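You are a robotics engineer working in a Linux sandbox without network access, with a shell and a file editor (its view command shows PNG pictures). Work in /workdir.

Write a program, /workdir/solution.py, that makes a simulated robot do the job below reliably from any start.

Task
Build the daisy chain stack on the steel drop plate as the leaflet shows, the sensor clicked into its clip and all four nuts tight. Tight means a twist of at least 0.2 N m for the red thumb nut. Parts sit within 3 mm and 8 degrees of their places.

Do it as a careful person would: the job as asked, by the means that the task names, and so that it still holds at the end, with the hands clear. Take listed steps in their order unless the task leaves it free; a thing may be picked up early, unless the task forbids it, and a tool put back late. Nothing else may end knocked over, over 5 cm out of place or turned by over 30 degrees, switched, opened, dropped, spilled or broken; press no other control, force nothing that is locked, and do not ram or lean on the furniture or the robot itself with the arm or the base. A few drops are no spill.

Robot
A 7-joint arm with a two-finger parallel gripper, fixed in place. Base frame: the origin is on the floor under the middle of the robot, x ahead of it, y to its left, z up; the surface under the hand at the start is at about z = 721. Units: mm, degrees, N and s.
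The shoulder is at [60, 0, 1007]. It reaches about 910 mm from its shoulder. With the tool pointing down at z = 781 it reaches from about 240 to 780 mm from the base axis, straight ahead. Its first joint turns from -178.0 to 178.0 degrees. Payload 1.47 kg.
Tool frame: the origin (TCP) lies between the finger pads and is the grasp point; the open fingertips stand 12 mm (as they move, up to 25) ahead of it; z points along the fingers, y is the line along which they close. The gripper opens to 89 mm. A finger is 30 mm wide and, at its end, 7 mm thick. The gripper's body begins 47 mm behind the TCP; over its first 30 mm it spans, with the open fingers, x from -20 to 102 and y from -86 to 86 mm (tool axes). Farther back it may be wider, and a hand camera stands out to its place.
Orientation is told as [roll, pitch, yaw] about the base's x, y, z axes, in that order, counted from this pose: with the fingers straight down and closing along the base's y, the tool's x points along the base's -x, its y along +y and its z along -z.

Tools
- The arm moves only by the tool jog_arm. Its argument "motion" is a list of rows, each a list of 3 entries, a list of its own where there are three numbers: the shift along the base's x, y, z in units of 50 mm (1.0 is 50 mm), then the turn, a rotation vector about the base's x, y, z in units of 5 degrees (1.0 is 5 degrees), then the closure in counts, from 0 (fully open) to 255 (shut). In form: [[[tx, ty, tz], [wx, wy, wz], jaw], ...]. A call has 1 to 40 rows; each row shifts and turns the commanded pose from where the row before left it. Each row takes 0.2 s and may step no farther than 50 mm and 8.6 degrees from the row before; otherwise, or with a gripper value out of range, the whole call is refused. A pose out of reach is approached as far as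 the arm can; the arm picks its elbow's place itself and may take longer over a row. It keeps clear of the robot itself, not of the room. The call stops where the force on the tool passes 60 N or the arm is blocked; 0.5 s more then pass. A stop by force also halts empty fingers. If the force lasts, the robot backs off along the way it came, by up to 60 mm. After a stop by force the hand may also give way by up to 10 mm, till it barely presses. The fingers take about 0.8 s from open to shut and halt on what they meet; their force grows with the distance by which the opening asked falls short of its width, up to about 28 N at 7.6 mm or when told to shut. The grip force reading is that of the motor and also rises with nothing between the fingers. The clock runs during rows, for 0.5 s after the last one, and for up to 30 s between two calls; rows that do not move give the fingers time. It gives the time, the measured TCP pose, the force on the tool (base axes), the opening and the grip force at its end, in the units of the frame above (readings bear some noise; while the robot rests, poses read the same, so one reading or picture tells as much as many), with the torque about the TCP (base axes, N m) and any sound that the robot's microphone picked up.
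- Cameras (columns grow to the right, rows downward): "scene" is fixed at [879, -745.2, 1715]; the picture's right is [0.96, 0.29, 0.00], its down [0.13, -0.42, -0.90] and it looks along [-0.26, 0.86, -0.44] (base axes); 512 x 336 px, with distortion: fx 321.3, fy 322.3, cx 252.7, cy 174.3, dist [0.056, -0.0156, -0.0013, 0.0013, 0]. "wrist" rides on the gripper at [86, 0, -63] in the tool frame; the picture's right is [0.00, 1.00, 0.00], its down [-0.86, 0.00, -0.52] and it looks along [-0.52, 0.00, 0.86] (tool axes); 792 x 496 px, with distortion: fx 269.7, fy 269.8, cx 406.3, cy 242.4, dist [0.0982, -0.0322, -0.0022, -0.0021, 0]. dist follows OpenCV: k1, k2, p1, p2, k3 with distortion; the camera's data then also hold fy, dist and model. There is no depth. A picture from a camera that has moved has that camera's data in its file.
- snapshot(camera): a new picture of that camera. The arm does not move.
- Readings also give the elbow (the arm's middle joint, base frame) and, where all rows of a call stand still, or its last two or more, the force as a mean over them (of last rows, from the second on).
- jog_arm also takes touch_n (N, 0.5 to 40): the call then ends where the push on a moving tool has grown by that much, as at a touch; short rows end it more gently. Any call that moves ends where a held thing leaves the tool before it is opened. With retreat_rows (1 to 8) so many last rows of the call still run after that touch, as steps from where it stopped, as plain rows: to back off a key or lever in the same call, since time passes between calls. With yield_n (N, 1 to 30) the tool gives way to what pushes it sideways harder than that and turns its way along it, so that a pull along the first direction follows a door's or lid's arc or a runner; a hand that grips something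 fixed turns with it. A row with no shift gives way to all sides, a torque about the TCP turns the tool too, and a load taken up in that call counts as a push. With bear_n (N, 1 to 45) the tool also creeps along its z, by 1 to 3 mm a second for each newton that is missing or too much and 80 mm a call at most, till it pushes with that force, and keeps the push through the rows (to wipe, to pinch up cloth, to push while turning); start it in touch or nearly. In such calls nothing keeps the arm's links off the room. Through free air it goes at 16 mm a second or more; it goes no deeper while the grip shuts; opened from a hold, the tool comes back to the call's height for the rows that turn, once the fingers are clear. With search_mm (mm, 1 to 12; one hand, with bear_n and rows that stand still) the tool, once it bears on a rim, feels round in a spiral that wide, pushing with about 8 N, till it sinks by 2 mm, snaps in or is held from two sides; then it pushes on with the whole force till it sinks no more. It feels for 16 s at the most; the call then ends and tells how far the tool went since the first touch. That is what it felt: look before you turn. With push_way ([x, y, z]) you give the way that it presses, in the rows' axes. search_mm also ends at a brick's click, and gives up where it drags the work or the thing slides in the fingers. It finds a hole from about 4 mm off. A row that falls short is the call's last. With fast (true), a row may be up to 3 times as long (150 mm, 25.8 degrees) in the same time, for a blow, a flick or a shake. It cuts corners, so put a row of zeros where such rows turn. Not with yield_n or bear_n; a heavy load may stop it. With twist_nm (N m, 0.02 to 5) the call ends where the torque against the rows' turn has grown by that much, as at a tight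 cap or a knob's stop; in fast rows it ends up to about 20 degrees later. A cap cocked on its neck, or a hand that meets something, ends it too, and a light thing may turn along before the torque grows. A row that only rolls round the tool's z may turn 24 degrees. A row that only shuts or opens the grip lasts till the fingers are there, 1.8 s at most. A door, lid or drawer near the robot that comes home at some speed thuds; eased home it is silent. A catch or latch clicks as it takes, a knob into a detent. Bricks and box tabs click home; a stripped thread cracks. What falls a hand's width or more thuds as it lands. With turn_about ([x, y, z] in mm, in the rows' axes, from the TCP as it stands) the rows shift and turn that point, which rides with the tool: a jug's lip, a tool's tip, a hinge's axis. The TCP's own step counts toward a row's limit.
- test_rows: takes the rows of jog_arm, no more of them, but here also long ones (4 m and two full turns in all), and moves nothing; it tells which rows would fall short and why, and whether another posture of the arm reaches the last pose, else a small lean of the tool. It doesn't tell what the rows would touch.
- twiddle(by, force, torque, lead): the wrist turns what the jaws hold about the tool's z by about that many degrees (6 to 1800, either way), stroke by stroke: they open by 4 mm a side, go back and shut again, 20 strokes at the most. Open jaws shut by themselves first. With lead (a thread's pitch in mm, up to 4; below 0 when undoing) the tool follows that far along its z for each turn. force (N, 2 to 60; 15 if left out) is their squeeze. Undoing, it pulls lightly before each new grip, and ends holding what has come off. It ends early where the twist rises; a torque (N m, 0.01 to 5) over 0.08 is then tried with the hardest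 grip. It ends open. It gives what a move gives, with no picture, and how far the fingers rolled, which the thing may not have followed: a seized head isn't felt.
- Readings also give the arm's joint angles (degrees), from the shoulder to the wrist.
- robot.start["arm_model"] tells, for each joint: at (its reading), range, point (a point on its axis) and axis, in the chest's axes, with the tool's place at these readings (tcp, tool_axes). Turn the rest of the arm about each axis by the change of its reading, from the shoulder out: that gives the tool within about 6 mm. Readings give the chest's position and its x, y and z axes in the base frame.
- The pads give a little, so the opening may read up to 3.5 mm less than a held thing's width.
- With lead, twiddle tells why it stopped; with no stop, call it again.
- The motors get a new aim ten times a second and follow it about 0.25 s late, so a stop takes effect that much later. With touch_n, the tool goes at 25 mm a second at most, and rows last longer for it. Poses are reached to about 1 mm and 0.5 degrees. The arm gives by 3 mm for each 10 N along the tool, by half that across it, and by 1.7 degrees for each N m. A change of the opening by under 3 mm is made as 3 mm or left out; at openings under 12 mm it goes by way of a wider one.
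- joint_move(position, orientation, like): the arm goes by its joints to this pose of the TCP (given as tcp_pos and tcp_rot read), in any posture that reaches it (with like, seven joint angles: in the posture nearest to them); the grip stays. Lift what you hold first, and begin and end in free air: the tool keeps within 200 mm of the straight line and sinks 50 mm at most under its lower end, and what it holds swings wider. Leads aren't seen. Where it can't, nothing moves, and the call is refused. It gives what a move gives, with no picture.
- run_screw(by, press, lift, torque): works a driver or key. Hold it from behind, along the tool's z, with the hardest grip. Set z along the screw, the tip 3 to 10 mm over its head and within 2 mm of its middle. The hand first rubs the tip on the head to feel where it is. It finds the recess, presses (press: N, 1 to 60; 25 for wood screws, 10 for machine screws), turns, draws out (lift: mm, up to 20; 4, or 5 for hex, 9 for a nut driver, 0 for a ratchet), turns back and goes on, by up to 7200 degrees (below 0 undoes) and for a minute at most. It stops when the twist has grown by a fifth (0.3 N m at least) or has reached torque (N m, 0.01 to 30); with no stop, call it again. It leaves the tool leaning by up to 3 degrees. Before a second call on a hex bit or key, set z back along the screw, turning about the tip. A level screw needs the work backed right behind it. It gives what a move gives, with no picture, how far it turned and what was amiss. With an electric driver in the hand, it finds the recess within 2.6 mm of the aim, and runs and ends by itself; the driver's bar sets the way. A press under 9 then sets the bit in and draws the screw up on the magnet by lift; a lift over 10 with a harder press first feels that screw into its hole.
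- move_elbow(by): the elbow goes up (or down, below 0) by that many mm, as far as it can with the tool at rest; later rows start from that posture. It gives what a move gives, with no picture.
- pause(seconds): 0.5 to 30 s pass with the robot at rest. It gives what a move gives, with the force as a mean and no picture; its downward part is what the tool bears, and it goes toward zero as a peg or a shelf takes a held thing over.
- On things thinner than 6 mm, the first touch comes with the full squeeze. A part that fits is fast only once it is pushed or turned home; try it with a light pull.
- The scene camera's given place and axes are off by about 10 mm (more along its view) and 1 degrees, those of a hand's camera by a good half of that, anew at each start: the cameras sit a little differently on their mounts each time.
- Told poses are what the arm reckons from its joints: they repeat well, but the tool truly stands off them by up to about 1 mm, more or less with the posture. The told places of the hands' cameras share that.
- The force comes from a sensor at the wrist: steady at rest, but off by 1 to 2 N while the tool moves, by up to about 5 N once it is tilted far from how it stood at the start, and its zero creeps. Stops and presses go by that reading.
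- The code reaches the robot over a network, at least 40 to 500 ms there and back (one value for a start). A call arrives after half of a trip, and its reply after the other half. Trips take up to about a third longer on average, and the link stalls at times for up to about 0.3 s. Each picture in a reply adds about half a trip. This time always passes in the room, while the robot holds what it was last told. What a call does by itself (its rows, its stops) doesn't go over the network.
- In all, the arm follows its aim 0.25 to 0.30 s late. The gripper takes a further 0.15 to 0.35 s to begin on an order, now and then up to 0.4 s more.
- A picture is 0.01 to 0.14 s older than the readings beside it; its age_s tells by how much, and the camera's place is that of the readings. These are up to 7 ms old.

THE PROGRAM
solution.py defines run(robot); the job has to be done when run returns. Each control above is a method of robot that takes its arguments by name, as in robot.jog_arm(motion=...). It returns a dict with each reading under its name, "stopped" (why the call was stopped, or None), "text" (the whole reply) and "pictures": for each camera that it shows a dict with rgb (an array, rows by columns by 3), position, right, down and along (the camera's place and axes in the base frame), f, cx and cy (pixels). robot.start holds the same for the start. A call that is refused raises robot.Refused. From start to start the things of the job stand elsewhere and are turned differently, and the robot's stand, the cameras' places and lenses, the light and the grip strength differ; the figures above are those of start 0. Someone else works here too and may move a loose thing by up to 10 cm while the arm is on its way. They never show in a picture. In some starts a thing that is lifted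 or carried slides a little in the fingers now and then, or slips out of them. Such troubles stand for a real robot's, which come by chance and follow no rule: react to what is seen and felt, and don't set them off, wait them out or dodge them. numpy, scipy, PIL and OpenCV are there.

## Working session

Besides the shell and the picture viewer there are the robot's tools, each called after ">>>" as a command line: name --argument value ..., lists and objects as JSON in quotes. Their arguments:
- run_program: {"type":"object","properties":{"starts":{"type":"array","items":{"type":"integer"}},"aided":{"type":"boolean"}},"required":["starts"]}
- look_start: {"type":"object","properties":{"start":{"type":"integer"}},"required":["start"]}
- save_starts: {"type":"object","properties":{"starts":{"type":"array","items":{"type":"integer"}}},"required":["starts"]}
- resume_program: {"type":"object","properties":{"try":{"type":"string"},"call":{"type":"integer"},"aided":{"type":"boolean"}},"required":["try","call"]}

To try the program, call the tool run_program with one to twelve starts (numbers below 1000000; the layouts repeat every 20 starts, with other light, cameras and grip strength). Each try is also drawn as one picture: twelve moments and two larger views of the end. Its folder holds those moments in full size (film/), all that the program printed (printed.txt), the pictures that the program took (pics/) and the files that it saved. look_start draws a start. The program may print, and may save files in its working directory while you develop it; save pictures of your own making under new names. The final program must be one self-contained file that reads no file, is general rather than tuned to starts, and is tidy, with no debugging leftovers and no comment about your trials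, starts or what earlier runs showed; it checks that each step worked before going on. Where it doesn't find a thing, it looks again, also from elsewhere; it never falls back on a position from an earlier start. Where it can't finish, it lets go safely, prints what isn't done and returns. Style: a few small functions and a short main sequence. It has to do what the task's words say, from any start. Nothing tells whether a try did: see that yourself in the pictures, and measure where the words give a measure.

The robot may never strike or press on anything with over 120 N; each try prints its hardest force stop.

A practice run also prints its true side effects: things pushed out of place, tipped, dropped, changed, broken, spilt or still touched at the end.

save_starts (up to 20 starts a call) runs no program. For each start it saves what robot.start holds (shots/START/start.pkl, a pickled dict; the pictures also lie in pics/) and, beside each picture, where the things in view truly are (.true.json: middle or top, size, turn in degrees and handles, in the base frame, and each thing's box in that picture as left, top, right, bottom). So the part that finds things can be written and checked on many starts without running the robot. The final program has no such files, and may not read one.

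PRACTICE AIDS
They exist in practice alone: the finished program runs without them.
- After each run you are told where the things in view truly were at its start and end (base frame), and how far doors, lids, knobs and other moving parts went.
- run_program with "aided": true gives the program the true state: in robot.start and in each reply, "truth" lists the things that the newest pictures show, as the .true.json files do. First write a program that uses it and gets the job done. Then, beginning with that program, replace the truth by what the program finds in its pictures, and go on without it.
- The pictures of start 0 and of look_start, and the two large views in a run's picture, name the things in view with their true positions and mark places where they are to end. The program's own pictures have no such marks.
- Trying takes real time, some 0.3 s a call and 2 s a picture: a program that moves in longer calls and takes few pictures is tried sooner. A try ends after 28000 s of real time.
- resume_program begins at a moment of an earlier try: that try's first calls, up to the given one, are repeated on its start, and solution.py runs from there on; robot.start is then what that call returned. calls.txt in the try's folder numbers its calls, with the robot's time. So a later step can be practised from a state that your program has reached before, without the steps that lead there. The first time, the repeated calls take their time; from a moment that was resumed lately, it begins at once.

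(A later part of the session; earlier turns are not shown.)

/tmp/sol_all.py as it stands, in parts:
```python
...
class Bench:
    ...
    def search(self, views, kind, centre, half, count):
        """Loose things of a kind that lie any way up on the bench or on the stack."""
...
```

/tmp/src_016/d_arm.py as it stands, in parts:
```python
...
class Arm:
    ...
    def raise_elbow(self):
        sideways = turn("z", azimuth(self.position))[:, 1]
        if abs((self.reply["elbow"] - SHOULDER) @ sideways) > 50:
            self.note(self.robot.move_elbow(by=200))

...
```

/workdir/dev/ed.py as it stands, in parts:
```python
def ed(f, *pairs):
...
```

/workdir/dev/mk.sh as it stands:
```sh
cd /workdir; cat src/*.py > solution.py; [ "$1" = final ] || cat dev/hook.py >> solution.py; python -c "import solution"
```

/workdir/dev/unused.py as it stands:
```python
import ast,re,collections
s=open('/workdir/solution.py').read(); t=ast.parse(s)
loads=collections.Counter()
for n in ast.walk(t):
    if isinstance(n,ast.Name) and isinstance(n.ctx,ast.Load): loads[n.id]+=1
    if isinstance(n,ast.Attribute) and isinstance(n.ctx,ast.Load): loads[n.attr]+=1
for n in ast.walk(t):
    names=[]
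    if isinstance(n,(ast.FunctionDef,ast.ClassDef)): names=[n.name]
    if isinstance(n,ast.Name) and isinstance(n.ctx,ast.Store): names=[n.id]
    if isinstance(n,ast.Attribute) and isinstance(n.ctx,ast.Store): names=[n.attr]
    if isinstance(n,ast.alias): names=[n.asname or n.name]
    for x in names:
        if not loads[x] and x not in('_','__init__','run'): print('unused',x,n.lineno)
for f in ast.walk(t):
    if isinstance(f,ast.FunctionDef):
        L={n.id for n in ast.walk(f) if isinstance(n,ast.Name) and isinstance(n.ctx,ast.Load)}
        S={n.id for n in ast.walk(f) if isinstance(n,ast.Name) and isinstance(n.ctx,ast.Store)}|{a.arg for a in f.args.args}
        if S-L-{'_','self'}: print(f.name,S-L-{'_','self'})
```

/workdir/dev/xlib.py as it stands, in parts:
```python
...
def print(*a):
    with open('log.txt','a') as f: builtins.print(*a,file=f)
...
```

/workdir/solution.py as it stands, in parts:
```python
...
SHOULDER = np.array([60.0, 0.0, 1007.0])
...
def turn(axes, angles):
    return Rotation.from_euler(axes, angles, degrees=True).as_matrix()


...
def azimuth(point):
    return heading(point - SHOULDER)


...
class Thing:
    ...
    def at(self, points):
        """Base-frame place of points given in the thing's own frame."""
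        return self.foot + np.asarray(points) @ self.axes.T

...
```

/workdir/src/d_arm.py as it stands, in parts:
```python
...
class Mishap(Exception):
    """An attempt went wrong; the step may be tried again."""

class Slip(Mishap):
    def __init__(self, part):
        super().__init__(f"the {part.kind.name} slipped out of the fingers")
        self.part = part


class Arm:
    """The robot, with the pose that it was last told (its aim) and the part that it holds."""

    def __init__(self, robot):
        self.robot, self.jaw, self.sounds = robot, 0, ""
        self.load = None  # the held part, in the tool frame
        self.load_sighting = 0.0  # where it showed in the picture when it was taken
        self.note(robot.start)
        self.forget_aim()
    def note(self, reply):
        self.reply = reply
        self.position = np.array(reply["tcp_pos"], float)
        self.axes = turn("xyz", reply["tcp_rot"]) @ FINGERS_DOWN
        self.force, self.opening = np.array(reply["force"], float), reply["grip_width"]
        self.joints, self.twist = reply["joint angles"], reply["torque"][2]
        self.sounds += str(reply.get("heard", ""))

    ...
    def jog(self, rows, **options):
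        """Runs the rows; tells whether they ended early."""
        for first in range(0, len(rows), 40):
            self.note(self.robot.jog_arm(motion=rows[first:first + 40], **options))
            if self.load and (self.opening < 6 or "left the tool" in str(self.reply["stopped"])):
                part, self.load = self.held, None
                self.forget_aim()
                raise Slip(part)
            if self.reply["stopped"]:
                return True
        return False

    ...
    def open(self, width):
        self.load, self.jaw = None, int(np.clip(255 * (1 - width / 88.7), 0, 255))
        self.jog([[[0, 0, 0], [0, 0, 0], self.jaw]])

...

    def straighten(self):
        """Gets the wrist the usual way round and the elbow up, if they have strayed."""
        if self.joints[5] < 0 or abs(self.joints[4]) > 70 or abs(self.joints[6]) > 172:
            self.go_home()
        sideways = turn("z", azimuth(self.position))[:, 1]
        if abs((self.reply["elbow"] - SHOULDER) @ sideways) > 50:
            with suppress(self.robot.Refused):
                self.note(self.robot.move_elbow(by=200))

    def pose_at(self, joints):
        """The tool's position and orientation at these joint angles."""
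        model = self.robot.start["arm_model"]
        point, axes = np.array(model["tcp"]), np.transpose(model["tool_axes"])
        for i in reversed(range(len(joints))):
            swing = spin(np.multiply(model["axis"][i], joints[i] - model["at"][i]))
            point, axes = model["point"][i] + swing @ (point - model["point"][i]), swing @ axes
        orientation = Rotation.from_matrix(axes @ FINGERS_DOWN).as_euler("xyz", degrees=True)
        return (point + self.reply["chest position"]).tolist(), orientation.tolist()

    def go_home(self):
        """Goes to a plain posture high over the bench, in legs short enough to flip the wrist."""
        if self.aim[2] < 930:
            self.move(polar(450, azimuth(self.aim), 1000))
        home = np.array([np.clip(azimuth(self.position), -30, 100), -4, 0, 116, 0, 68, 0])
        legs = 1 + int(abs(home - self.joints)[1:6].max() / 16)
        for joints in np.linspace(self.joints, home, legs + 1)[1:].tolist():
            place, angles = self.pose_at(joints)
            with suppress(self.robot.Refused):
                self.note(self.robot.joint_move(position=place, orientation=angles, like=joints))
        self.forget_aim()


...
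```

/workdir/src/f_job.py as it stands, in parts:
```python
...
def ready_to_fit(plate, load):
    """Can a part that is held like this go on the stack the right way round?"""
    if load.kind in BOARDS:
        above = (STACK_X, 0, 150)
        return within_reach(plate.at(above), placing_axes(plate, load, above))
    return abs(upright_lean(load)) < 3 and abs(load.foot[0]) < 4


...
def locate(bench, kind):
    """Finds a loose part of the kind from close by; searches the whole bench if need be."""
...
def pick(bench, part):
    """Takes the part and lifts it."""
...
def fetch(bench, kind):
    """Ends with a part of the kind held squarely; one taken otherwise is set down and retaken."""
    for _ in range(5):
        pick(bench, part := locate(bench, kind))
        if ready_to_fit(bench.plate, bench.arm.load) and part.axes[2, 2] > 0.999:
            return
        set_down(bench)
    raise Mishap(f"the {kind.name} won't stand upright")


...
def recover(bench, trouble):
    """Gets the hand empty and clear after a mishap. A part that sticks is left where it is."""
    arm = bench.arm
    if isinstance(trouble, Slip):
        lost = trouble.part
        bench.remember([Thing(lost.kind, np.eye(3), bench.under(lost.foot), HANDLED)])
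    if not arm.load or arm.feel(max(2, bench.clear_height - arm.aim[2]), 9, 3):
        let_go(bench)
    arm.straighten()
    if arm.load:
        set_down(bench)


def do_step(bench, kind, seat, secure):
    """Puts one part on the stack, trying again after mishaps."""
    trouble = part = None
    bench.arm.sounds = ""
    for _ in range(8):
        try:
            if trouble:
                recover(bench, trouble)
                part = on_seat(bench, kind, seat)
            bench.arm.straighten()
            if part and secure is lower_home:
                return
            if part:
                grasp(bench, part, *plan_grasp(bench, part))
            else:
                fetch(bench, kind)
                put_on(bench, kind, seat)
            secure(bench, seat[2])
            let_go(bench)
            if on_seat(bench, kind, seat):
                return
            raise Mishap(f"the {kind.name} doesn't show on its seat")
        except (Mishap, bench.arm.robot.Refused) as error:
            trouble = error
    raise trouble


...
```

```bash
cd /workdir && python - <<'E'
exec(open('dev/ed.py').read())
ed('src/d_arm.py',
 ('class Slip(Mishap):', 'class Arm:'),
'''class Astray(Mishap):
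    """A part has got away, at about the place where it was last known."""

    def __init__(self, part, how):
        super().__init__(f"the {part.kind.name} {how}")
        self.part = part


''',
'''                raise Slip(part)
            if self.reply["stopped"]:
                return True
''',
'''                raise Astray(part, "slipped out of the fingers")
            if "robot's body" in stop:  # the camera has come near the forearm
                self.raise_elbow()
            if stop:
                return True
''',
'''            if self.load and (self.opening < 6 or "left the tool" in str(self.reply["stopped"])):
''',
'''            stop = self.reply["stopped"] or ""
            if self.load and (self.opening < 6 or "left the tool" in stop):
''',
 ('    def straighten(self):', '    def pose_at'),
'''    def raise_elbow(self):
        with suppress(self.robot.Refused):
            self.note(self.robot.move_elbow(by=200))

    def straighten(self):
        """Gets shoulder and wrist the usual way round and the elbow up, if they have strayed."""
        _, _, upper_arm, _, forearm, wrist, roll = self.joints
        if abs(upper_arm) > 80 or abs(forearm) > 70 or wrist < 0 or abs(roll) > 172:
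            self.go_home()
        sideways = turn("z", azimuth(self.position))[:, 1]
        if abs((self.reply["elbow"] - SHOULDER) @ sideways) > 30:
            self.raise_elbow()

''',
 'in legs short enough to flip the wrist.', 'in legs short enough to undo a flip.')
ed('src/f_job.py',
'''    for _ in range(5):
        pick(bench, part := locate(bench, kind))
        if ready_to_fit(bench.plate, bench.arm.load) and part.axes[2, 2] > 0.999:
''',
'''    for attempt in range(5):
        pick(bench, part := locate(bench, kind))
        shifted = abs(bench.arm.load_sighting) > 2.5 + 1.5 * attempt
        if ready_to_fit(bench.plate, bench.arm.load) and part.axes[2, 2] > 0.999 and not shifted:
''',
'isinstance(trouble, Slip)', 'isinstance(trouble, Astray)',
'''            raise Mishap(f"the {kind.name} doesn't show on its seat")
''',
'''            raise Astray(Thing(kind, np.eye(3), bench.plate.at(seat)), "doesn't show on its seat")
''')
E
grep -n "Slip" src/*.py dev/hook.py; sh dev/mk.sh final; awk 'length>100' solution.py; python dev/unused.py; sed -i 's/^_CAP, _CHECK.*/_CAP, _CHECK, _DROP, _CALM, _STEPS = 3200, False, 0, 0, None; _BIAS = {}/' dev/hook.py; sh dev/mk.sh
```

```text
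(no output)
```

>>> run_program --starts '[324,327,331,332,333,334,335,336,337,339]'

```text
start 324: the program ran to its end; ended at 1397 s after 829 calls; force stops 0; side effects: none; picture: runs/037_start324/film.png
truly, at the start (base frame, mm): short silver spacer middle [396.0, 296.0, 730.0], turned -89.0 degrees; long brass spacer middle [439.0, 541.0, 736.0], turned 90.0 degrees; short silver spacer middle [483.0, 193.0, 736.0], turned -99.0 degrees; long brass spacer middle [513.0, 536.0, 736.0], turned 78.0 degrees; short silver spacer middle [680.0, 295.0, 730.0], turned 30.0 degrees; long brass spacer middle [468.0, 465.0, 736.0], turned 104.0 degrees; short silver spacer middle [310.0, 337.0, 730.0], turned 126.0 degrees; long brass spacer middle [240.0, 354.0, 736.0], turned -178.0 degrees; green daisy chain board middle [312.0, 782.0, 732.0], turned 44.0 degrees; blue daisy chain board middle [247.0, 648.0, 732.0], turned -32.0 degrees; red thumb nut middle [500.0, 293.0, 737.0], turned -120.0 degrees; red thumb nut middle [720.0, 247.0, 731.0], turned 1.0 degrees; red thumb nut middle [532.0, 140.0, 731.0], turned 168.0 degrees; red thumb nut middle [336.0, 285.0, 731.0], turned -166.0 degrees; purple shock sensor middle [419.0, 624.0, 732.0], turned 70.0 degrees; steel drop plate middle [373.0, 452.0, 754.0], turned -46.0 degrees
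truly, at the end (base frame, mm): long brass spacer middle [379.0, 402.0, 763.0], turned 167.0 degrees; green daisy chain board middle [361.0, 462.0, 758.0], turned -46.0 degrees; blue daisy chain board middle [361.0, 462.0, 783.0], turned -46.0 degrees; red thumb nut middle [421.0, 442.0, 784.0], turned 8.0 degrees; red thumb nut middle [379.0, 402.0, 784.0], turned -12.0 degrees; red thumb nut middle [302.0, 483.0, 784.0], turned -23.0 degrees; red thumb nut middle [344.0, 523.0, 784.0], turned -45.0 degrees; purple shock sensor middle [427.0, 394.0, 750.0], turned -48.0 degrees; steel drop plate middle [372.0, 451.0, 754.0], turned -46.0 degrees; red banana plug middle [672.0, 193.0, 730.0], turned -47.0 degrees; red test lead middle [599.0, 77.0, 726.0]; daisy chain stack leaflet middle [600.0, 670.0, 856.0], turned -45.0 degrees

start 327: the program ran to its end; ended at 1458 s after 845 calls; force stops 0; side effects: none; picture: runs/037_start327/film.png
truly, at the start (base frame, mm): long brass spacer middle [352.0, 515.0, 722.0], turned 100.0 degrees; short silver spacer middle [380.0, 453.0, 716.0], turned 123.0 degrees; long brass spacer middle [381.0, 133.0, 722.0], turned 32.0 degrees; long brass spacer middle [331.0, 208.0, 722.0], turned -6.0 degrees; short silver spacer middle [582.0, 424.0, 716.0], turned -25.0 degrees; green daisy chain board middle [10.0, 618.0, 719.0], turned 145.0 degrees; blue daisy chain board middle [313.0, 657.0, 719.0], turned 125.0 degrees; red thumb nut middle [602.0, 616.0, 718.0], turned -176.0 degrees; red thumb nut middle [532.0, 285.0, 718.0], turned 159.0 degrees; red thumb nut middle [278.0, 314.0, 718.0], turned -37.0 degrees; red test lead middle [571.0, 129.0, 713.0]; red banana plug middle [526.0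, 241.0, 717.0], turned 24.0 degrees; yellow test lead middle [598.0, 24.0, 713.0]; yellow banana plug middle [642.0, 149.0, 716.0], turned -35.0 degrees; red banana plug middle [654.0, 237.0, 716.0], turned -25.0 degrees; yellow banana plug middle [695.0, 88.0, 716.0], turned -25.0 degrees
truly, at the end (base frame, mm): green daisy chain board middle [237.0, 499.0, 745.0], turned -41.0 degrees; blue daisy chain board middle [237.0, 498.0, 770.0], turned -40.0 degrees; red thumb nut middle [261.0, 440.0, 771.0], turned -158.0 degrees; red thumb nut middle [299.0, 484.0, 771.0], turned -98.0 degrees; red thumb nut middle [176.0, 513.0, 771.0], turned -26.0 degrees; red thumb nut middle [213.0, 557.0, 771.0], turned 30.0 degrees; purple shock sensor middle [309.0, 437.0, 737.0], turned 139.0 degrees; steel drop plate middle [249.0, 488.0, 741.0], turned -40.0 degrees; red banana plug middle [526.0, 241.0, 717.0], turned 24.0 degrees

start 331: the program ran to its end; ended at 1569 s after 943 calls; force stops 0; side effects: none; picture: runs/037_start331/film.png
truly, at the start (base frame, mm): short silver spacer middle [671.0, 365.0, 720.0], turned -143.0 degrees; long brass spacer middle [280.0, 398.0, 726.0], turned 161.0 degrees; short silver spacer middle [426.0, 547.0, 720.0], turned 50.0 degrees; long brass spacer middle [281.0, 316.0, 726.0], turned 127.0 degrees; short silver spacer middle [321.0, 600.0, 720.0], turned -35.0 degrees; long brass spacer middle [482.0, 298.0, 732.0], turned 88.0 degrees; short silver spacer middle [350.0, 559.0, 720.0], turned -129.0 degrees; long brass spacer middle [344.0, 280.0, 726.0], turned -37.0 degrees; green daisy chain board middle [77.0, 520.0, 722.0], turned -79.0 degrees; blue daisy chain board middle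 [209.0, 678.0, 722.0], turned -44.0 degrees; red thumb nut middle [384.0, 305.0, 721.0], turned -28.0 degrees; red thumb nut middle [578.0, 222.0, 721.0], turned -94.0 degrees; red thumb nut middle [467.0, 520.0, 721.0], turned -116.0 degrees; red thumb nut middle [548.0, 390.0, 727.0], turned -57.0 degrees; purple shock sensor middle [341.0, 700.0, 722.0], turned 148.0 degrees; steel drop plate middle [333.0, 454.0, 744.0], turned -38.0 degrees
truly, at the end (base frame, mm): green daisy chain board middle [321.0, 462.0, 748.0], turned -39.0 degrees; blue daisy chain board middle [321.0, 462.0, 773.0], turned -39.0 degrees; red thumb nut middle [296.0, 520.0, 774.0], turned 30.0 degrees; red thumb nut middle [347.0, 405.0, 774.0], turned 95.0 degrees; red thumb nut middle [384.0, 450.0, 774.0], turned 165.0 degrees; red thumb nut middle [260.0, 474.0, 774.0], turned 29.0 degrees; purple shock sensor middle [396.0, 403.0, 740.0], turned 141.0 degrees; steel drop plate middle [334.0, 452.0, 744.0], turned -38.0 degrees; daisy chain stack leaflet middle [612.0, 638.0, 846.0], turned -30.0 degrees

start 332: the program ran to its end; ended at 1202 s after 837 calls; force stops 0; side effects: none; picture: runs/037_start332/film.png
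truly, at the start (base frame, mm): short silver spacer middle [490.0, 483.0, 732.0], turned -163.0 degrees; long brass spacer middle [359.0, 596.0, 738.0], turned -164.0 degrees; short silver spacer middle [374.0, 141.0, 732.0], turned -163.0 degrees; long brass spacer middle [268.0, 354.0, 738.0], turned -11.0 degrees; short silver spacer middle [124.0, 522.0, 732.0], turned -38.0 degrees; long brass spacer middle [520.0, 531.0, 738.0], turned -160.0 degrees; short silver spacer middle [288.0, 313.0, 732.0], turned 38.0 degrees; long brass spacer middle [448.0, 341.0, 744.0], turned -145.0 degrees; green daisy chain board middle [285.0, 681.0, 735.0], turned -144.0 degrees; blue daisy chain board middle [133.0, 714.0, 735.0], turned 65.0 degrees; red thumb nut middle [532.0, 232.0, 734.0], turned -151.0 degrees; red thumb nut middle [416.0, 285.0, 740.0], turned 112.0 degrees; red thumb nut middle [413.0, 559.0, 734.0], turned 39.0 degrees; red thumb nut middle [390.0, 222.0, 740.0], turned 154.0 degrees; purple shock sensor middle [406.0, 634.0, 734.0], turned -175.0 degrees; steel drop plate middle [283.0, 478.0, 757.0], turned -46.0 degrees
truly, at the end (base frame, mm): green daisy chain board middle [272.0, 489.0, 761.0], turned -46.0 degrees; blue daisy chain board middle [271.0, 489.0, 786.0], turned -45.0 degrees; red thumb nut middle [289.0, 428.0, 787.0], turned 38.0 degrees; red thumb nut middle [331.0, 469.0, 787.0], turned -106.0 degrees; red thumb nut middle [254.0, 549.0, 787.0], turned -19.0 degrees; red thumb nut middle [212.0, 509.0, 787.0], turned -85.0 degrees; purple shock sensor middle [337.0, 420.0, 753.0], turned 132.0 degrees; steel drop plate middle [283.0, 477.0, 757.0], turned -46.0 degrees; red banana plug middle [583.0, 251.0, 732.0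], turned -51.0 degrees; red test lead middle [516.0, 151.0, 729.0]; daisy chain stack leaflet middle [535.0, 725.0, 859.0], turned -49.0 degrees

start 333: the program ran to its end; ended at 1272 s after 844 calls; force stops 0; side effects: none; picture: runs/037_start333/film.png
truly, at the start (base frame, mm): short silver spacer middle [391.0, 358.0, 735.0], turned -43.0 degrees; long brass spacer middle [588.0, 265.0, 741.0], turned 42.0 degrees; short silver spacer middle [755.0, 351.0, 735.0], turned -85.0 degrees; long brass spacer middle [338.0, 347.0, 741.0], turned -26.0 degrees; long brass spacer middle [656.0, 100.0, 741.0], turned -142.0 degrees; short silver spacer middle [638.0, 342.0, 735.0], turned 14.0 degrees; long brass spacer middle [507.0, 55.0, 741.0], turned -22.0 degrees; green daisy chain board middle [434.0, 225.0, 737.0], turned 89.0 degrees; blue daisy chain board middle [277.0, 452.0, 737.0], turned 175.0 degrees; red thumb nut middle [526.0, 473.0, 736.0], turned -59.0 degrees; red thumb nut middle [707.0, 106.0, 736.0], turned -70.0 degrees; red thumb nut middle [582.0, 14.0, 736.0], turned -98.0 degrees; red thumb nut middle [620.0, 399.0, 736.0], turned -6.0 degrees; purple shock sensor middle [572.0, 439.0, 737.0], turned -141.0 degrees
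truly, at the end (base frame, mm): green daisy chain board middle [482.0, 386.0, 763.0], turned -52.0 degrees; blue daisy chain board middle [482.0, 386.0, 788.0], turned -52.0 degrees; red thumb nut middle [470.0, 448.0, 789.0], turned -130.0 degrees; red thumb nut middle [425.0, 412.0, 789.0], turned -49.0 degrees; red thumb nut middle [494.0, 324.0, 789.0], turned 81.0 degrees; red thumb nut middle [540.0, 360.0, 789.0], turned -79.0 degrees; purple shock sensor middle [541.0, 311.0, 755.0], turned 38.0 degrees; steel drop plate middle [492.0, 373.0, 759.0], turned -52.0 degrees; red banana plug middle [751.0, 71.0, 735.0], turned -25.0 degrees

start 334: the program ran to its end; ended at 1514 s after 935 calls; force stops 0; side effects: none; picture: runs/037_start334/film.png
truly, at the start (base frame, mm): short silver spacer middle [700.0, 416.0, 718.0], turned 89.0 degrees; long brass spacer middle [516.0, 56.0, 724.0], turned -147.0 degrees; short silver spacer middle [582.0, 387.0, 718.0], turned -78.0 degrees; long brass spacer middle [427.0, 278.0, 724.0], turned 72.0 degrees; short silver spacer middle [403.0, 201.0, 718.0], turned -127.0 degrees; long brass spacer middle [461.0, 244.0, 724.0], turned 65.0 degrees; short silver spacer middle [653.0, 136.0, 718.0], turned -5.0 degrees; long brass spacer middle [378.0, 538.0, 724.0], turned -25.0 degrees; green daisy chain board middle [252.0, 538.0, 721.0], turned 30.0 degrees; blue daisy chain board middle [545.0, 526.0, 721.0], turned -25.0 degrees; red thumb nut middle [820.0, 354.0, 720.0], turned 179.0 degrees; red thumb nut middle [596.0, 226.0, 726.0], turned 164.0 degrees; red thumb nut middle [696.0, 352.0, 724.0], turned -44.0 degrees; red thumb nut middle [443.0, 160.0, 720.0], turned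 137.0 degrees; purple shock sensor middle [413.0, 584.0, 720.0], turned -180.0 degrees; steel drop plate middle [448.0, 420.0, 743.0], turned -49.0 degrees
truly, at the end (base frame, mm): green daisy chain board middle [437.0, 432.0, 747.0], turned -50.0 degrees; blue daisy chain board middle [438.0, 431.0, 772.0], turned -50.0 degrees; red thumb nut middle [452.0, 370.0, 773.0], turned -41.0 degrees; red thumb nut middle [497.0, 408.0, 773.0], turned -53.0 degrees; red thumb nut middle [424.0, 493.0, 773.0], turned -18.0 degrees; red thumb nut middle [380.0, 456.0, 773.0], turned -45.0 degrees; purple shock sensor middle [500.0, 359.0, 738.0], turned 130.0 degrees; steel drop plate middle [449.0, 420.0, 743.0], turned -50.0 degrees; red test lead middle [672.0, 88.0, 715.0]

start 335: the program ran to its end; ended at 1465 s after 779 calls; force stops 0; side effects: none; picture: runs/037_start335/film.png
truly, at the start (base frame, mm): short silver spacer middle [497.0, 312.0, 741.0], turned -102.0 degrees; long brass spacer middle [464.0, 367.0, 747.0], turned -123.0 degrees; short silver spacer middle [608.0, 336.0, 735.0], turned -69.0 degrees; long brass spacer middle [454.0, 510.0, 741.0], turned -88.0 degrees; long brass spacer middle [436.0, 247.0, 747.0], turned -20.0 degrees; short silver spacer middle [304.0, 245.0, 735.0], turned -166.0 degrees; long brass spacer middle [276.0, 290.0, 741.0], turned 142.0 degrees; green daisy chain board middle [29.0, 580.0, 737.0], turned -133.0 degrees; blue daisy chain board middle [145.0, 666.0, 737.0], turned -32.0 degrees; red thumb nut middle [522.0, 192.0, 736.0], turned -152.0 degrees; red thumb nut middle [444.0, 192.0, 736.0], turned -168.0 degrees; red thumb nut middle [305.0, 362.0, 736.0],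 turned 35.0 degrees; red thumb nut middle [574.0, 297.0, 736.0], turned -148.0 degrees; purple shock sensor middle [316.0, 629.0, 737.0], turned -108.0 degrees; steel drop plate middle [286.0, 508.0, 759.0], turned -43.0 degrees; red banana plug middle [600.0, 281.0, 735.0], turned -32.0 degrees
truly, at the end (base frame, mm): green daisy chain board middle [274.0, 518.0, 763.0], turned -43.0 degrees; blue daisy chain board middle [274.0, 518.0, 789.0], turned -43.0 degrees; red thumb nut middle [295.0, 459.0, 789.0], turned 57.0 degrees; red thumb nut middle [335.0, 501.0, 789.0], turned -10.0 degrees; red thumb nut middle [253.0, 578.0, 789.0], turned 156.0 degrees; red thumb nut middle [213.0, 535.0, 789.0], turned 79.0 degrees; purple shock sensor middle [343.0, 453.0, 755.0], turned 137.0 degrees; steel drop plate middle [286.0, 507.0, 759.0], turned -43.0 degrees; daisy chain stack leaflet middle [496.0, 663.0, 861.0], turned -43.0 degrees; red banana plug middle [600.0, 281.0, 735.0], turned -32.0 degrees; red test lead middle [540.0, 156.0, 731.0]

start 336: the program ran to its end; ended at 1346 s after 1022 calls; force stops 0; side effects: none; picture: runs/037_start336/film.png
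truly, at the start (base frame, mm): short silver spacer middle [373.0, 588.0, 729.0], turned 29.0 degrees; long brass spacer middle [389.0, 229.0, 741.0], turned 43.0 degrees; long brass spacer middle [466.0, 281.0, 741.0], turned 53.0 degrees; long brass spacer middle [492.0, 473.0, 735.0], turned 152.0 degrees; short silver spacer middle [584.0, 176.0, 729.0], turned 69.0 degrees; long brass spacer middle [452.0, 398.0, 735.0], turned 70.0 degrees; green daisy chain board middle [161.0, 564.0, 731.0], turned -38.0 degrees; blue daisy chain board middle [254.0, 700.0, 731.0], turned 58.0 degrees; red thumb nut middle [551.0, 381.0, 730.0], turned -13.0 degrees; red thumb nut middle [501.0, 150.0, 730.0], turned 100.0 degrees; red thumb nut middle [199.0, 425.0, 730.0], turned -33.0 degrees; red thumb nut middle [264.0, 354.0, 730.0], turned -135.0 degrees; red test lead middle [550.0, 29.0, 725.0]; red banana plug middle [633.0, 110.0, 729.0], turned -47.0 degrees; red banana plug middle [652.0, 93.0, 729.0], turned -48.0 degrees; yellow test lead middle [616.0, -12.0, 725.0]
truly, at the end (base frame, mm): green daisy chain board middle [304.0, 447.0, 757.0], turned -49.0 degrees; blue daisy chain board middle [303.0, 448.0, 783.0], turned -49.0 degrees; red thumb nut middle [245.0, 470.0, 783.0], turned 150.0 degrees; red thumb nut middle [319.0, 387.0, 783.0], turned -13.0 degrees; red thumb nut middle [362.0, 425.0, 783.0], turned 78.0 degrees; red thumb nut middle [288.0, 509.0, 783.0], turned -18.0 degrees; purple shock sensor middle [367.0, 377.0, 749.0], turned -48.0 degrees; steel drop plate middle [314.0, 436.0, 753.0], turned -48.0 degrees; daisy chain stack leaflet middle [627.0, 612.0, 855.0], turned -51.0 degrees

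start 337: the program ran to its end; ended at 1324 s after 960 calls; force stops 0; side effects: none; picture: runs/037_start337/film.png
truly, at the start (base frame, mm): short silver spacer middle [417.0, 593.0, 729.0], turned 138.0 degrees; long brass spacer middle [597.0, 275.0, 735.0], turned -43.0 degrees; short silver spacer middle [374.0, 116.0, 729.0], turned 73.0 degrees; long brass spacer middle [417.0, 271.0, 741.0], turned 175.0 degrees; short silver spacer middle [551.0, 474.0, 729.0], turned -24.0 degrees; long brass spacer middle [360.0, 543.0, 735.0], turned 14.0 degrees; short silver spacer middle [577.0, 209.0, 729.0], turned 81.0 degrees; long brass spacer middle [217.0, 434.0, 735.0], turned 105.0 degrees; green daisy chain board middle [63.0, 524.0, 731.0], turned -55.0 degrees; blue daisy chain board middle [183.0, 662.0, 731.0], turned -57.0 degrees; red thumb nut middle [271.0, 283.0, 730.0], turned -46.0 degrees; red thumb nut middle [537.0, 193.0, 730.0], turned -50.0 degrees; red thumb nut middle [427.0, 501.0, 730.0], turned 42.0 degrees; red thumb nut middle [519.0, 417.0, 730.0], turned 76.0 degrees; purple shock sensor middle [317.0, 665.0, 731.0], turned 134.0 degrees; red test lead middle [540.0, 39.0, 725.0]
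truly, at the end (base frame, mm): green daisy chain board middle [293.0, 464.0, 757.0], turned -49.0 degrees; blue daisy chain board middle [293.0, 464.0, 783.0], turned -49.0 degrees; red thumb nut middle [352.0, 441.0, 783.0], turned 72.0 degrees; red thumb nut middle [309.0, 403.0, 783.0], turned 139.0 degrees; red thumb nut middle [279.0, 526.0, 783.0], turned 110.0 degrees; red thumb nut middle [235.0, 488.0, 783.0], turned -132.0 degrees; purple shock sensor middle [356.0, 393.0, 749.0], turned -49.0 degrees; steel drop plate middle [304.0, 452.0, 753.0], turned -49.0 degrees; red banana plug middle [574.0, 154.0, 729.0], turned -26.0 degrees; daisy chain stack leaflet middle [477.0, 737.0, 856.0], turned -46.0 degrees

start 339: the program ran to its end; ended at 1836 s after 980 calls; force stops 0; side effects: none; picture: runs/037_start339/film.png
truly, at the start (base frame, mm): long brass spacer middle [360.0, 544.0, 738.0], turned 122.0 degrees; short silver spacer middle [310.0, 660.0, 732.0], turned 125.0 degrees; long brass spacer middle [457.0, 222.0, 738.0], turned -4.0 degrees; short silver spacer middle [308.0, 237.0, 732.0], turned -120.0 degrees; long brass spacer middle [346.0, 624.0, 738.0], turned 105.0 degrees; green daisy chain board middle [17.0, 672.0, 734.0], turned 135.0 degrees; blue daisy chain board middle [135.0, 750.0, 734.0], turned 148.0 degrees; red thumb nut middle [241.0, 292.0, 733.0], turned -176.0 degrees; red thumb nut middle [496.0, 331.0, 733.0], turned -178.0 degrees; red thumb nut middle [516.0, 538.0, 733.0], turned -82.0 degrees; red thumb nut middle [378.0, 374.0, 740.0], turned 96.0 degrees; purple shock sensor middle [132.0, 612.0, 734.0], turned -46.0 degrees; red test lead middle [554.0, 167.0, 730.0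]; yellow test lead middle [588.0, 137.0, 728.0]; red banana plug middle [553.0, 283.0, 732.0], turned -11.0 degrees; red banana plug middle [613.0, 279.0, 732.0], turned -20.0 degrees
truly, at the end (base frame, mm): green daisy chain board middle [218.0, 543.0, 760.0], turned -40.0 degrees; blue daisy chain board middle [218.0, 543.0, 785.0], turned -40.0 degrees; red thumb nut middle [193.0, 602.0, 786.0], turned -24.0 degrees; red thumb nut middle [242.0, 485.0, 786.0], turned 24.0 degrees; red thumb nut middle [156.0, 557.0, 786.0], turned -119.0 degrees; red thumb nut middle [279.0, 530.0, 786.0], turned 83.0 degrees; purple shock sensor middle [290.0, 482.0, 752.0], turned 52.0 degrees; steel drop plate middle [230.0, 533.0, 756.0], turned -40.0 degrees; red banana plug middle [553.0, 283.0, 732.0], turned -11.0 degrees
```

```bash
cd /workdir; dev/M 037; grep -a -c "slipped" runs/037*/log.txt | tr '\n' ' '; grep -a "blocked\|leant" runs/037*/log.txt | cut -c1-250; cat runs/037*/printed.txt; python - <<'E'
import glob,re
for f in sorted(glob.glob('/workdir/runs/037*/log.txt')):
    L=open(f).read().split('\n'); out=[]; dabs=0; cur=None
    for l in L:
        m=re.search(r'tighten\.regrip_nut\.move .*Tz ([-\d.]+)',l)
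        if m: z=float(m.group(1)); cur=[]
        m=re.search(r'tighten\.roll .*Tz ([-\d.]+)',l)
        if m: cur.append(float(m.group(1))-z)
        if 'feel_way_in.move' in l: dabs+=1
        if 'DONE' in l:
            out.append(str(dabs)+(':%.2f/%d'%(max(cur),len(cur)) if 'nut' in l else '')); dabs=0
    print(f[18:26],*out)
E
```

```text
== 037_start324 done at: 235 275 316 360 414 468 511 562 612 655 703 888 1031 1190 1389 
  pick.grasp the thumb nut has moved @444
== 037_start327 done at: 214 266 311 357 414 471 519 562 610 656 723 896 1057 1215 1449 
== 037_start331 done at: 225 275 328 384 477 581 626 669 711 753 804 1002 1204 1378 1562 
  put_on.line_up the green board has slid in the fingers @278
== 037_start332 done at: 177 211 245 289 349 398 434 482 514 588 645 790 940 1064 1195 
  pick.grasp the silver spacer has moved @206
== 037_start333 done at: 252 288 338 376 454 496 534 572 606 652 693 844 998 1130 1265 
== 037_start334 done at: 229 285 326 413 455 503 552 594 637 679 728 973 1134 1308 1508 
== 037_start335 done at: 266 314 361 412 468 525 585 631 675 722 778 941 1109 1286 1456 
== 037_start336 done at: 235 269 314 350 386 456 525 562 595 631 678 834 972 1119 1341 
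  pick.grasp the green board has moved @275
  put_on.line_up the brass spacer has slid in the fingers @338
  put_on.line_up the thumb nut has slid in the fingers @884
== 037_start337 done at: 233 299 350 384 428 508 541 574 610 717 757 893 1039 1176 1318 
  put_on.line_up the green board has slid in the fingers @308
== 037_start339 done at: 364 412 505 596 643 705 761 815 862 908 1017 1231 1451 1660 1827 
  pick.grasp the thumb nut has moved @568
runs/037_start324/log.txt:0 runs/037_start327/log.txt:0 runs/037_start331/log.txt:0 runs/037_start332/log.txt:0 runs/037_start333/log.txt:0 runs/037_start334/log.txt:0 runs/037_start335/log.txt:0 runs/037_start336/log.txt:1 runs/037_start337/log.txt:2 runs/037_start339/log.txt:2 runs/037_start327/log.txt:446 764 screw_down.start_thread.roll {'bear_n': 4} [212.4, 556.3, 798.3] [-0.1, 0.1, 151.1] F [0.0, 0.0, -0.3] Tz -0.03 w 23.9 J7 81 foot [-71.78  28.95  58.2 ]  STOP stopped in row 23: the arm was blocked (arm near the robo
start324 1 0 0 0 0 0 0 0 0 1 0 0:0.35/10 0:0.30/6 0:0.33/7 0:0.35/5
start327 1 1 0 0 0 0 0 0 0 0 0 0:0.29/14 0:0.33/11 0:0.32/5 1:0.31/14
start331 0 0 0 0 0 0 0 0 0 0 0 0:0.23/27 0:0.26/25 0:0.28/16 0:0.27/18
start332 0 0 0 0 0 0 0 1 0 0 1 0:0.32/11 0:0.36/13 0:0.30/5 0:0.34/7
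start333 1 0 1 0 0 0 0 0 0 1 0 0:0.33/9 0:0.29/14 0:0.30/3 0:0.30/5
start334 1 1 0 0 0 0 0 0 0 0 0 0:0.29/14 0:0.29/14 0:0.27/18 0:0.28/16
start335 1 0 0 0 0 0 0 0 0 0 0 0:0.35/9 0:0.32/5 0:0.31/7 0:0.31/4
start336 7 0 0 0 0 0 0 0 0 1 0 0:0.24/25 0:0.28/16 0:0.28/16 0:0.24/25
start337 1 5 1 0 0 0 0 0 1 0 0 0:0.27/18 0:0.28/20 0:0.35/8 0:0.32/10
start339 11 0 0 0 0 0 0 0 0 0 1 0:0.32/10 0:0.37/11 0:0.33/6 0:0.36/5
```

```bash
cd /workdir; for r in 037_start336 037_start339; do echo == $r; n=$(grep -a "DONE sensor" runs/$r/log.txt | cut -d' ' -f1); W=175 dev/L $r 46 $n | grep -a "feel_way_in.feel {touch_n: 4\|sight_load\|grasp.rate\|> line_up st\|shut\|press_till\|find sensor" | cut -c1-175; done
```

```text
== 037_start336
49 99 > look_closely.search.find sensor: sensor [78.96 506.37 730.6 ] yaw -117.2 tilt 90.0/-72 s=0.50
54 109 > grasp.rate sensor [78.36 506.42 730.6 ] yaw -98.7 tilt 90.0/-71 s=0.49 loc [-211.16 -129.13 8. ]
56 113 grasp.shut.open [84.3 486.9 752.4] [0.0 -24.9 107.5] F [0.3 0.0 -0.2] w 16.0 J7 106 
57 113 > sight_load 0.1
71 144 > look_closely.search.find sensor: sensor [609.47 232.43 722.6 ] yaw 29.2 tilt 0.0/-23 s=0.43
76 150 > grasp.rate sensor [609.31 233.35 722.6 ] yaw 26.9 tilt 0.0/4 s=0.50 loc [345.3 87.3 0. ]
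78 154 grasp.shut.open [609.3 233.3 756.7] [0.0 0.0 -150.5] F [0.0 0.1 -0.1] w 16.0 J7 6 
79 154 > sight_load 0.6
85 162 > line_up.sight_load 0.9
87 164 > line_up steel [313.96 435.07 722.6 ] yaw -48.2 tilt 0.0/-26 s=0.50
88 166 feel_way_in.feel {touch_n: 4} [366.8 376.3 774.5] [-0.3 0.0 -135.8] F [0.5 0.0 0.3] w 16.0 J7 21 foot [78.85 0.28 17.8 ] STOP 9: touch
91 171 feel_way_in.feel {touch_n: 4} [366.9 376.3 774.3] [-0.2 0.3 -135.8] F [0.7 0.9 0.8] w 16.0 J7 22 foot [78.97 0.54 17.6 ] STOP 9: touch
94 175 feel_way_in.feel {touch_n: 4} [366.9 376.5 774.3] [0.1 -0.1 -135.8] F [0.3 0.0 0.1] w 16.0 J7 22 foot [79.01 0.44 17.6 ] STOP 9: touch
97 179 feel_way_in.feel {touch_n: 4} [366.9 376.5 774.5] [0.1 -0.1 -135.8] F [0.0 0.0 0.2] w 16.0 J7 22 foot [79.01 0.44 17.8 ] STOP 8: touch
100 183 feel_way_in.feel {touch_n: 4} [366.3 377.8 775.8] [0.1 -0.1 -135.8] F [0.2 0.1 0.4] w 16.0 J7 22 foot [77.64 0.86 19.1 ] STOP 9: touch
103 187 feel_way_in.feel {touch_n: 4} [365.6 375.6 775.7] [0.1 -0.1 -135.8] F [0.3 0.0 0.5] w 16.0 J7 22 foot [78.81 -1.13 19. ] STOP 8: touch
106 191 feel_way_in.feel {touch_n: 4} [367.0 377.3 775.1] [0.1 -0.1 -135.8] F [-0.1 0.0 0.1] w 16.0 J7 22 foot [78.48 1.05 18.4 ] STOP 8: touch
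109 195 feel_way_in.feel {touch_n: 4} [367.3 376.5 774.4] [0.1 -0.1 -135.8] F [-0.2 -0.2 0.1] w 16.0 J7 22 foot [79.27 0.74 17.7 ] STOP 9: touch
110 196 press_till_snap {touch_n: 20} [367.0 376.5 774.1] [0.1 -0.1 -135.9] F [-1.6 -1.6 4.2] w 16.0 J7 22 foot [79.07 0.52 17.4 ] 
111 198 press_till_snap {touch_n: 20} [367.0 376.5 774.1] [0.1 0.0 -135.9] F [-2.1 -2.0 8.2] w 16.0 J7 22 foot [79.07 0.58 17.4 ] 
112 199 press_till_snap {touch_n: 20} [367.1 376.4 771.6] [0.0 0.2 -135.8] F [-1.5 0.1 8.2] w 16.0 J7 22 foot [79.15 0.7 14.9 ] 
113 200 press_till_snap {touch_n: 20} [367.0 376.5 771.6] [0.1 0.2 -135.8] F [-1.6 -1.5 11.6] w 16.0 J7 22 foot [79.06 0.7 14.9 ] 
114 201 press_till_snap {touch_n: 20} [366.9 376.4 771.6] [0.1 0.4 -135.9] F [-1.5 -1.9 16.9] w 16.0 J7 22 foot [79.07 0.67 14.9 ] 
115 202 press_till_snap {touch_n: 20} [367.0 376.5 771.3] [0.2 0.5 -135.9] F [-2.5 -3.2 20.6] w 16.0 J7 22 foot [79.12 0.88 14.6 ] 
116 204 press_till_snap {touch_n: 20} [367.0 376.5 769.2] [0.1 0.8 -135.9] F [-0.9 -1.1 21.0] w 16.0 J7 22 foot [79.05 1.05 12.5 ] 
117 205 press_till_snap {touch_n: 40} [367.3 376.9 769.9] [0.1 0.1 -135.9] F [2.6 0.8 -1.7] w 16.0 J7 22 foot [78.97 1.13 13.2 ] 
120 209 shut.open [366.9 377.2 838.3] [-0.3 -0.2 -135.9] F [0.3 0.3 -0.2] w 0.0 J7 16 
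124 216 press_till_snap {touch_n: 20} [366.9 376.9 786.3] [-0.3 -0.1 -135.9] F [-0.3 -0.1 3.5] w 0.0 J7 20 
125 218 press_till_snap {touch_n: 20} [366.8 377.3 786.2] [-0.2 0.0 -136.0] F [-0.8 -1.6 9.4] w 0.0 J7 20 
126 219 press_till_snap {touch_n: 20} [367.0 377.4 786.1] [-0.2 0.1 -136.0] F [-1.5 -1.9 12.9] w 0.0 J7 20 
127 220 press_till_snap {touch_n: 20} [366.9 377.2 786.1] [-0.1 0.3 -135.9] F [-1.2 -1.9 16.2] w 0.0 J7 20 
128 221 press_till_snap {touch_n: 20} [367.3 377.4 785.6] [-0.1 0.4 -135.9] F [-2.0 -2.7 19.6] w 0.0 J7 21 
129 222 press_till_snap {touch_n: 20} [367.3 377.3 785.4] [0.0 0.7 -135.9] F [-1.8 -3.5 25.3] w 0.0 J7 21 
130 224 press_till_snap {touch_n: 20} [367.5 377.3 785.3] [0.1 0.9 -135.9] F [-1.5 -3.5 28.1] w 0.0 J7 21 
131 225 press_till_snap {touch_n: 20} [367.6 377.0 785.4] [0.1 1.0 -135.8] F [-1.5 -3.5 31.2] w 0.0 J7 21 
132 226 press_till_snap {touch_n: 20} [366.4 376.7 784.8] [0.2 1.2 -135.8] F [-4.1 -4.8 36.8] w 0.0 J7 21 HEARD snap 
133 228 press_till_snap {touch_n: 40} [366.4 376.8 785.8] [-0.1 -0.1 -135.9] F [0.1 0.3 -0.3] w 0.0 J7 20 
== 037_start339
50 115 > look_closely.search.find sensor: sensor [123.87 619.78 733.6 ] yaw -112.6 tilt 90.0/-46 s=0.57
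50 115 > look_closely.search.find sensor: 
55 128 > grasp.rate sensor [122.13 621.43 733.6 ] yaw -104.0 tilt 90.0/-46 s=0.47 loc [-140.29 -1.04 8. ]
57 133 grasp.shut.open [135.5 607.7 756.3] [0.1 -24.8 134.3] F [-0.5 0.3 0.0] w 16.1 J7 102 
58 133 > sight_load 0.3
72 156 > look_closely.search.find sensor: 
72 156 > look_closely.search.find sensor: sensor [337.96 492.72 733.6 ] yaw 51.4 tilt 90.0/30 s=0.52
72 156 > look_closely.search.find sensor: 
76 162 > look_closely.search.find sensor: sensor [337.56 492.77 733.6 ] yaw -131.6 tilt 90.0/26 s=0.47
76 162 > look_closely.search.find sensor: 
81 174 > grasp.rate sensor [338.38 493.66 733.6 ] yaw -101.1 tilt 90.0/25 s=0.46 loc [107.74 39.26 8. ]
83 180 grasp.shut.open [358.4 491.0 755.0] [0.0 40.3 -33.8] F [-0.5 0.3 -0.1] w 26.0 J7 -110 
84 180 > sight_load 3.2
97 205 > look_closely.search.find sensor: sensor [459.66 293.54 733.6 ] yaw -144.2 tilt 90.0/-57 s=0.55
102 215 > grasp.rate sensor [458.37 295.49 733.6 ] yaw -114.8 tilt 90.0/-57 s=0.49 loc [326.8 -36.12 8. ]
104 220 grasp.shut.open [470.3 279.3 756.0] [-0.1 -24.6 122.7] F [-0.4 0.2 -0.1] w 16.1 J7 58 
105 220 > sight_load 0.2
119 255 > look_closely.search.find sensor: sensor [558.06 356.16 725.6 ] yaw 43.6 tilt 0.0/16 s=0.54
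124 264 > grasp.rate sensor [557.98 355.44 725.6 ] yaw 40.5 tilt 0.0/34 s=0.48 loc [364.92 73.72 0. ]
126 269 grasp.shut.open [557.3 355.0 758.8] [-0.1 0.1 -136.2] F [-0.1 0.5 0.0] w 16.1 J7 -4 
127 269 > sight_load 0.6
133 279 > line_up.sight_load 1.2
135 282 > line_up steel [230.09 532.82 725.6 ] yaw -39.7 tilt 0.0/-5 s=0.50
136 284 feel_way_in.feel {touch_n: 4} [290.7 482.0 776.4] [0.0 0.1 -126.4] F [0.5 0.3 0.3] w 16.1 J7 20 foot [79.05 0.51 17.6 ] STOP 9: touch
139 290 feel_way_in.feel {touch_n: 4} [290.7 482.0 776.6] [0.0 0.3 -126.5] F [0.7 1.0 0.4] w 16.1 J7 20 foot [79.04 0.62 17.8 ] STOP 9: touch
142 295 feel_way_in.feel {touch_n: 4} [290.4 482.5 777.0] [0.0 0.3 -126.5] F [-0.1 0.0 0.0] w 16.1 J7 20 foot [78.49 0.81 18.2 ] STOP 8: touch
145 300 feel_way_in.feel {touch_n: 4} [290.6 482.1 776.4] [0.0 0.3 -126.5] F [0.1 0.7 0.3] w 16.1 J7 20 foot [78.9 0.63 17.6 ] STOP 9: touch
148 306 feel_way_in.feel {touch_n: 4} [289.6 483.0 778.0] [0.0 0.3 -126.5] F [0.0 0.6 0.4] w 16.1 J7 20 foot [77.56 0.69 19.2 ] STOP 9: touch
151 310 feel_way_in.feel {touch_n: 4} [289.1 480.6 777.6] [0.0 0.3 -126.5] F [0.0 0.4 0.2] w 16.1 J7 20 foot [78.71 -1.48 18.8 ] STOP 8: touch
154 316 feel_way_in.feel {touch_n: 4} [291.4 484.0 778.0] [0.0 0.3 -126.5] F [-0.1 0.2 0.4] w 16.1 J7 20 foot [78.3 2.61 19.2 ] STOP 9: touch
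157 321 feel_way_in.feel {touch_n: 4} [291.2 481.9 777.2] [-0.1 0.3 -126.5] F [-0.2 0.3 -0.1] w 16.1 J7 20 foot [79.43 0.86 18.4 ] STOP 9: touch
160 326 feel_way_in.feel {touch_n: 4} [290.0 483.6 777.9] [0.0 0.3 -126.5] F [0.1 0.4 0.2] w 16.1 J7 20 foot [77.48 1.4 19.1 ] STOP 8: touch
163 331 feel_way_in.feel {touch_n: 4} [290.3 481.2 777.0] [0.0 0.4 -126.5] F [1.4 1.8 0.6] w 16.1 J7 20 foot [79.24 -0.19 18.21] STOP 9: touch
166 336 feel_way_in.feel {touch_n: 4} [288.5 482.1 777.9] [0.0 0.3 -126.5] F [0.3 0.0 0.4] w 16.1 J7 20 foot [77.29 -0.71 19.1 ] STOP 8: touch
169 341 feel_way_in.feel {touch_n: 4} [290.5 481.9 776.3] [0.0 0.3 -126.5] F [0.6 0.7 0.3] w 16.1 J7 20 foot [78.95 0.42 17.5 ] STOP 9: touch
170 343 press_till_snap {touch_n: 20} [290.5 481.9 776.3] [-0.1 0.2 -126.6] F [1.0 1.3 3.1] w 16.1 J7 20 foot [78.9 0.36 17.5 ] 
171 344 press_till_snap {touch_n: 20} [290.5 481.9 776.2] [0.0 0.2 -126.6] F [-0.5 -1.9 9.1] w 16.1 J7 20 foot [78.96 0.36 17.4 ] 
172 346 press_till_snap {touch_n: 20} [290.5 481.9 776.2] [0.0 0.3 -126.7] F [-0.2 -2.0 12.1] w 16.1 J7 20 foot [78.96 0.42 17.4 ] 
173 348 press_till_snap {touch_n: 20} [290.5 481.9 776.2] [0.0 0.3 -126.8] F [-1.1 -4.0 16.0] Tz -0.11 w 16.1 J7 20 foot [78.96 0.42 17.4 ] 
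174 349 press_till_snap {touch_n: 20} [290.4 481.8 776.2] [-0.1 0.6 -126.8] F [-1.3 -2.2 19.6] Tz -0.16 w 16.1 J7 20 foot [78.88 0.45 17.41] 
175 351 press_till_snap {touch_n: 20} [290.4 481.8 776.2] [-0.1 0.6 -126.8] F [-1.9 -4.2 23.4] Tz -0.17 w 16.1 J7 20 foot [78.88 0.45 17.41] 
176 352 press_till_snap {touch_n: 20} [290.3 481.7 776.1] [-0.2 0.9 -126.9] F [-1.3 -3.5 27.2] Tz -0.19 w 16.1 J7 20 foot [78.8 0.48 17.32] 
177 354 press_till_snap {touch_n: 20} [290.6 482.0 771.9] [-0.2 0.7 -127.0] F [1.0 2.0 -2.9] w 16.1 J7 20 foot [78.85 0.78 13.11] HEARD snap STOP 3: touch
178 355 press_till_snap {touch_n: 40} [290.5 482.0 771.9] [0.0 0.6 -126.9] F [1.4 3.3 -4.2] Tz -0.21 w 16.1 J7 20 foot [78.89 0.67 13.11] 
```

```bash
cd /workdir && sh dev/mk.sh final; awk 'length>100' solution.py; python dev/unused.py; wc -l solution.py; grep -n "open(\|print(" solution.py | grep -v "arm.open\|self.open\|def open"; rm -rf /tmp/src_038; cp -r src /tmp/src_038; md5sum solution.py
```

```text
1596 solution.py
1481:            print(f"A thumb nut may not be tight: the plate turned along at {borne:.2f} N m.")
1595:        print(f"Stopped: {error}. Not fitted:", ", ".join(kind.name for kind, _, _ in STEPS[done:]))
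d8e68dc5575789d1bafc9aa0bd96a7b6  solution.py
```

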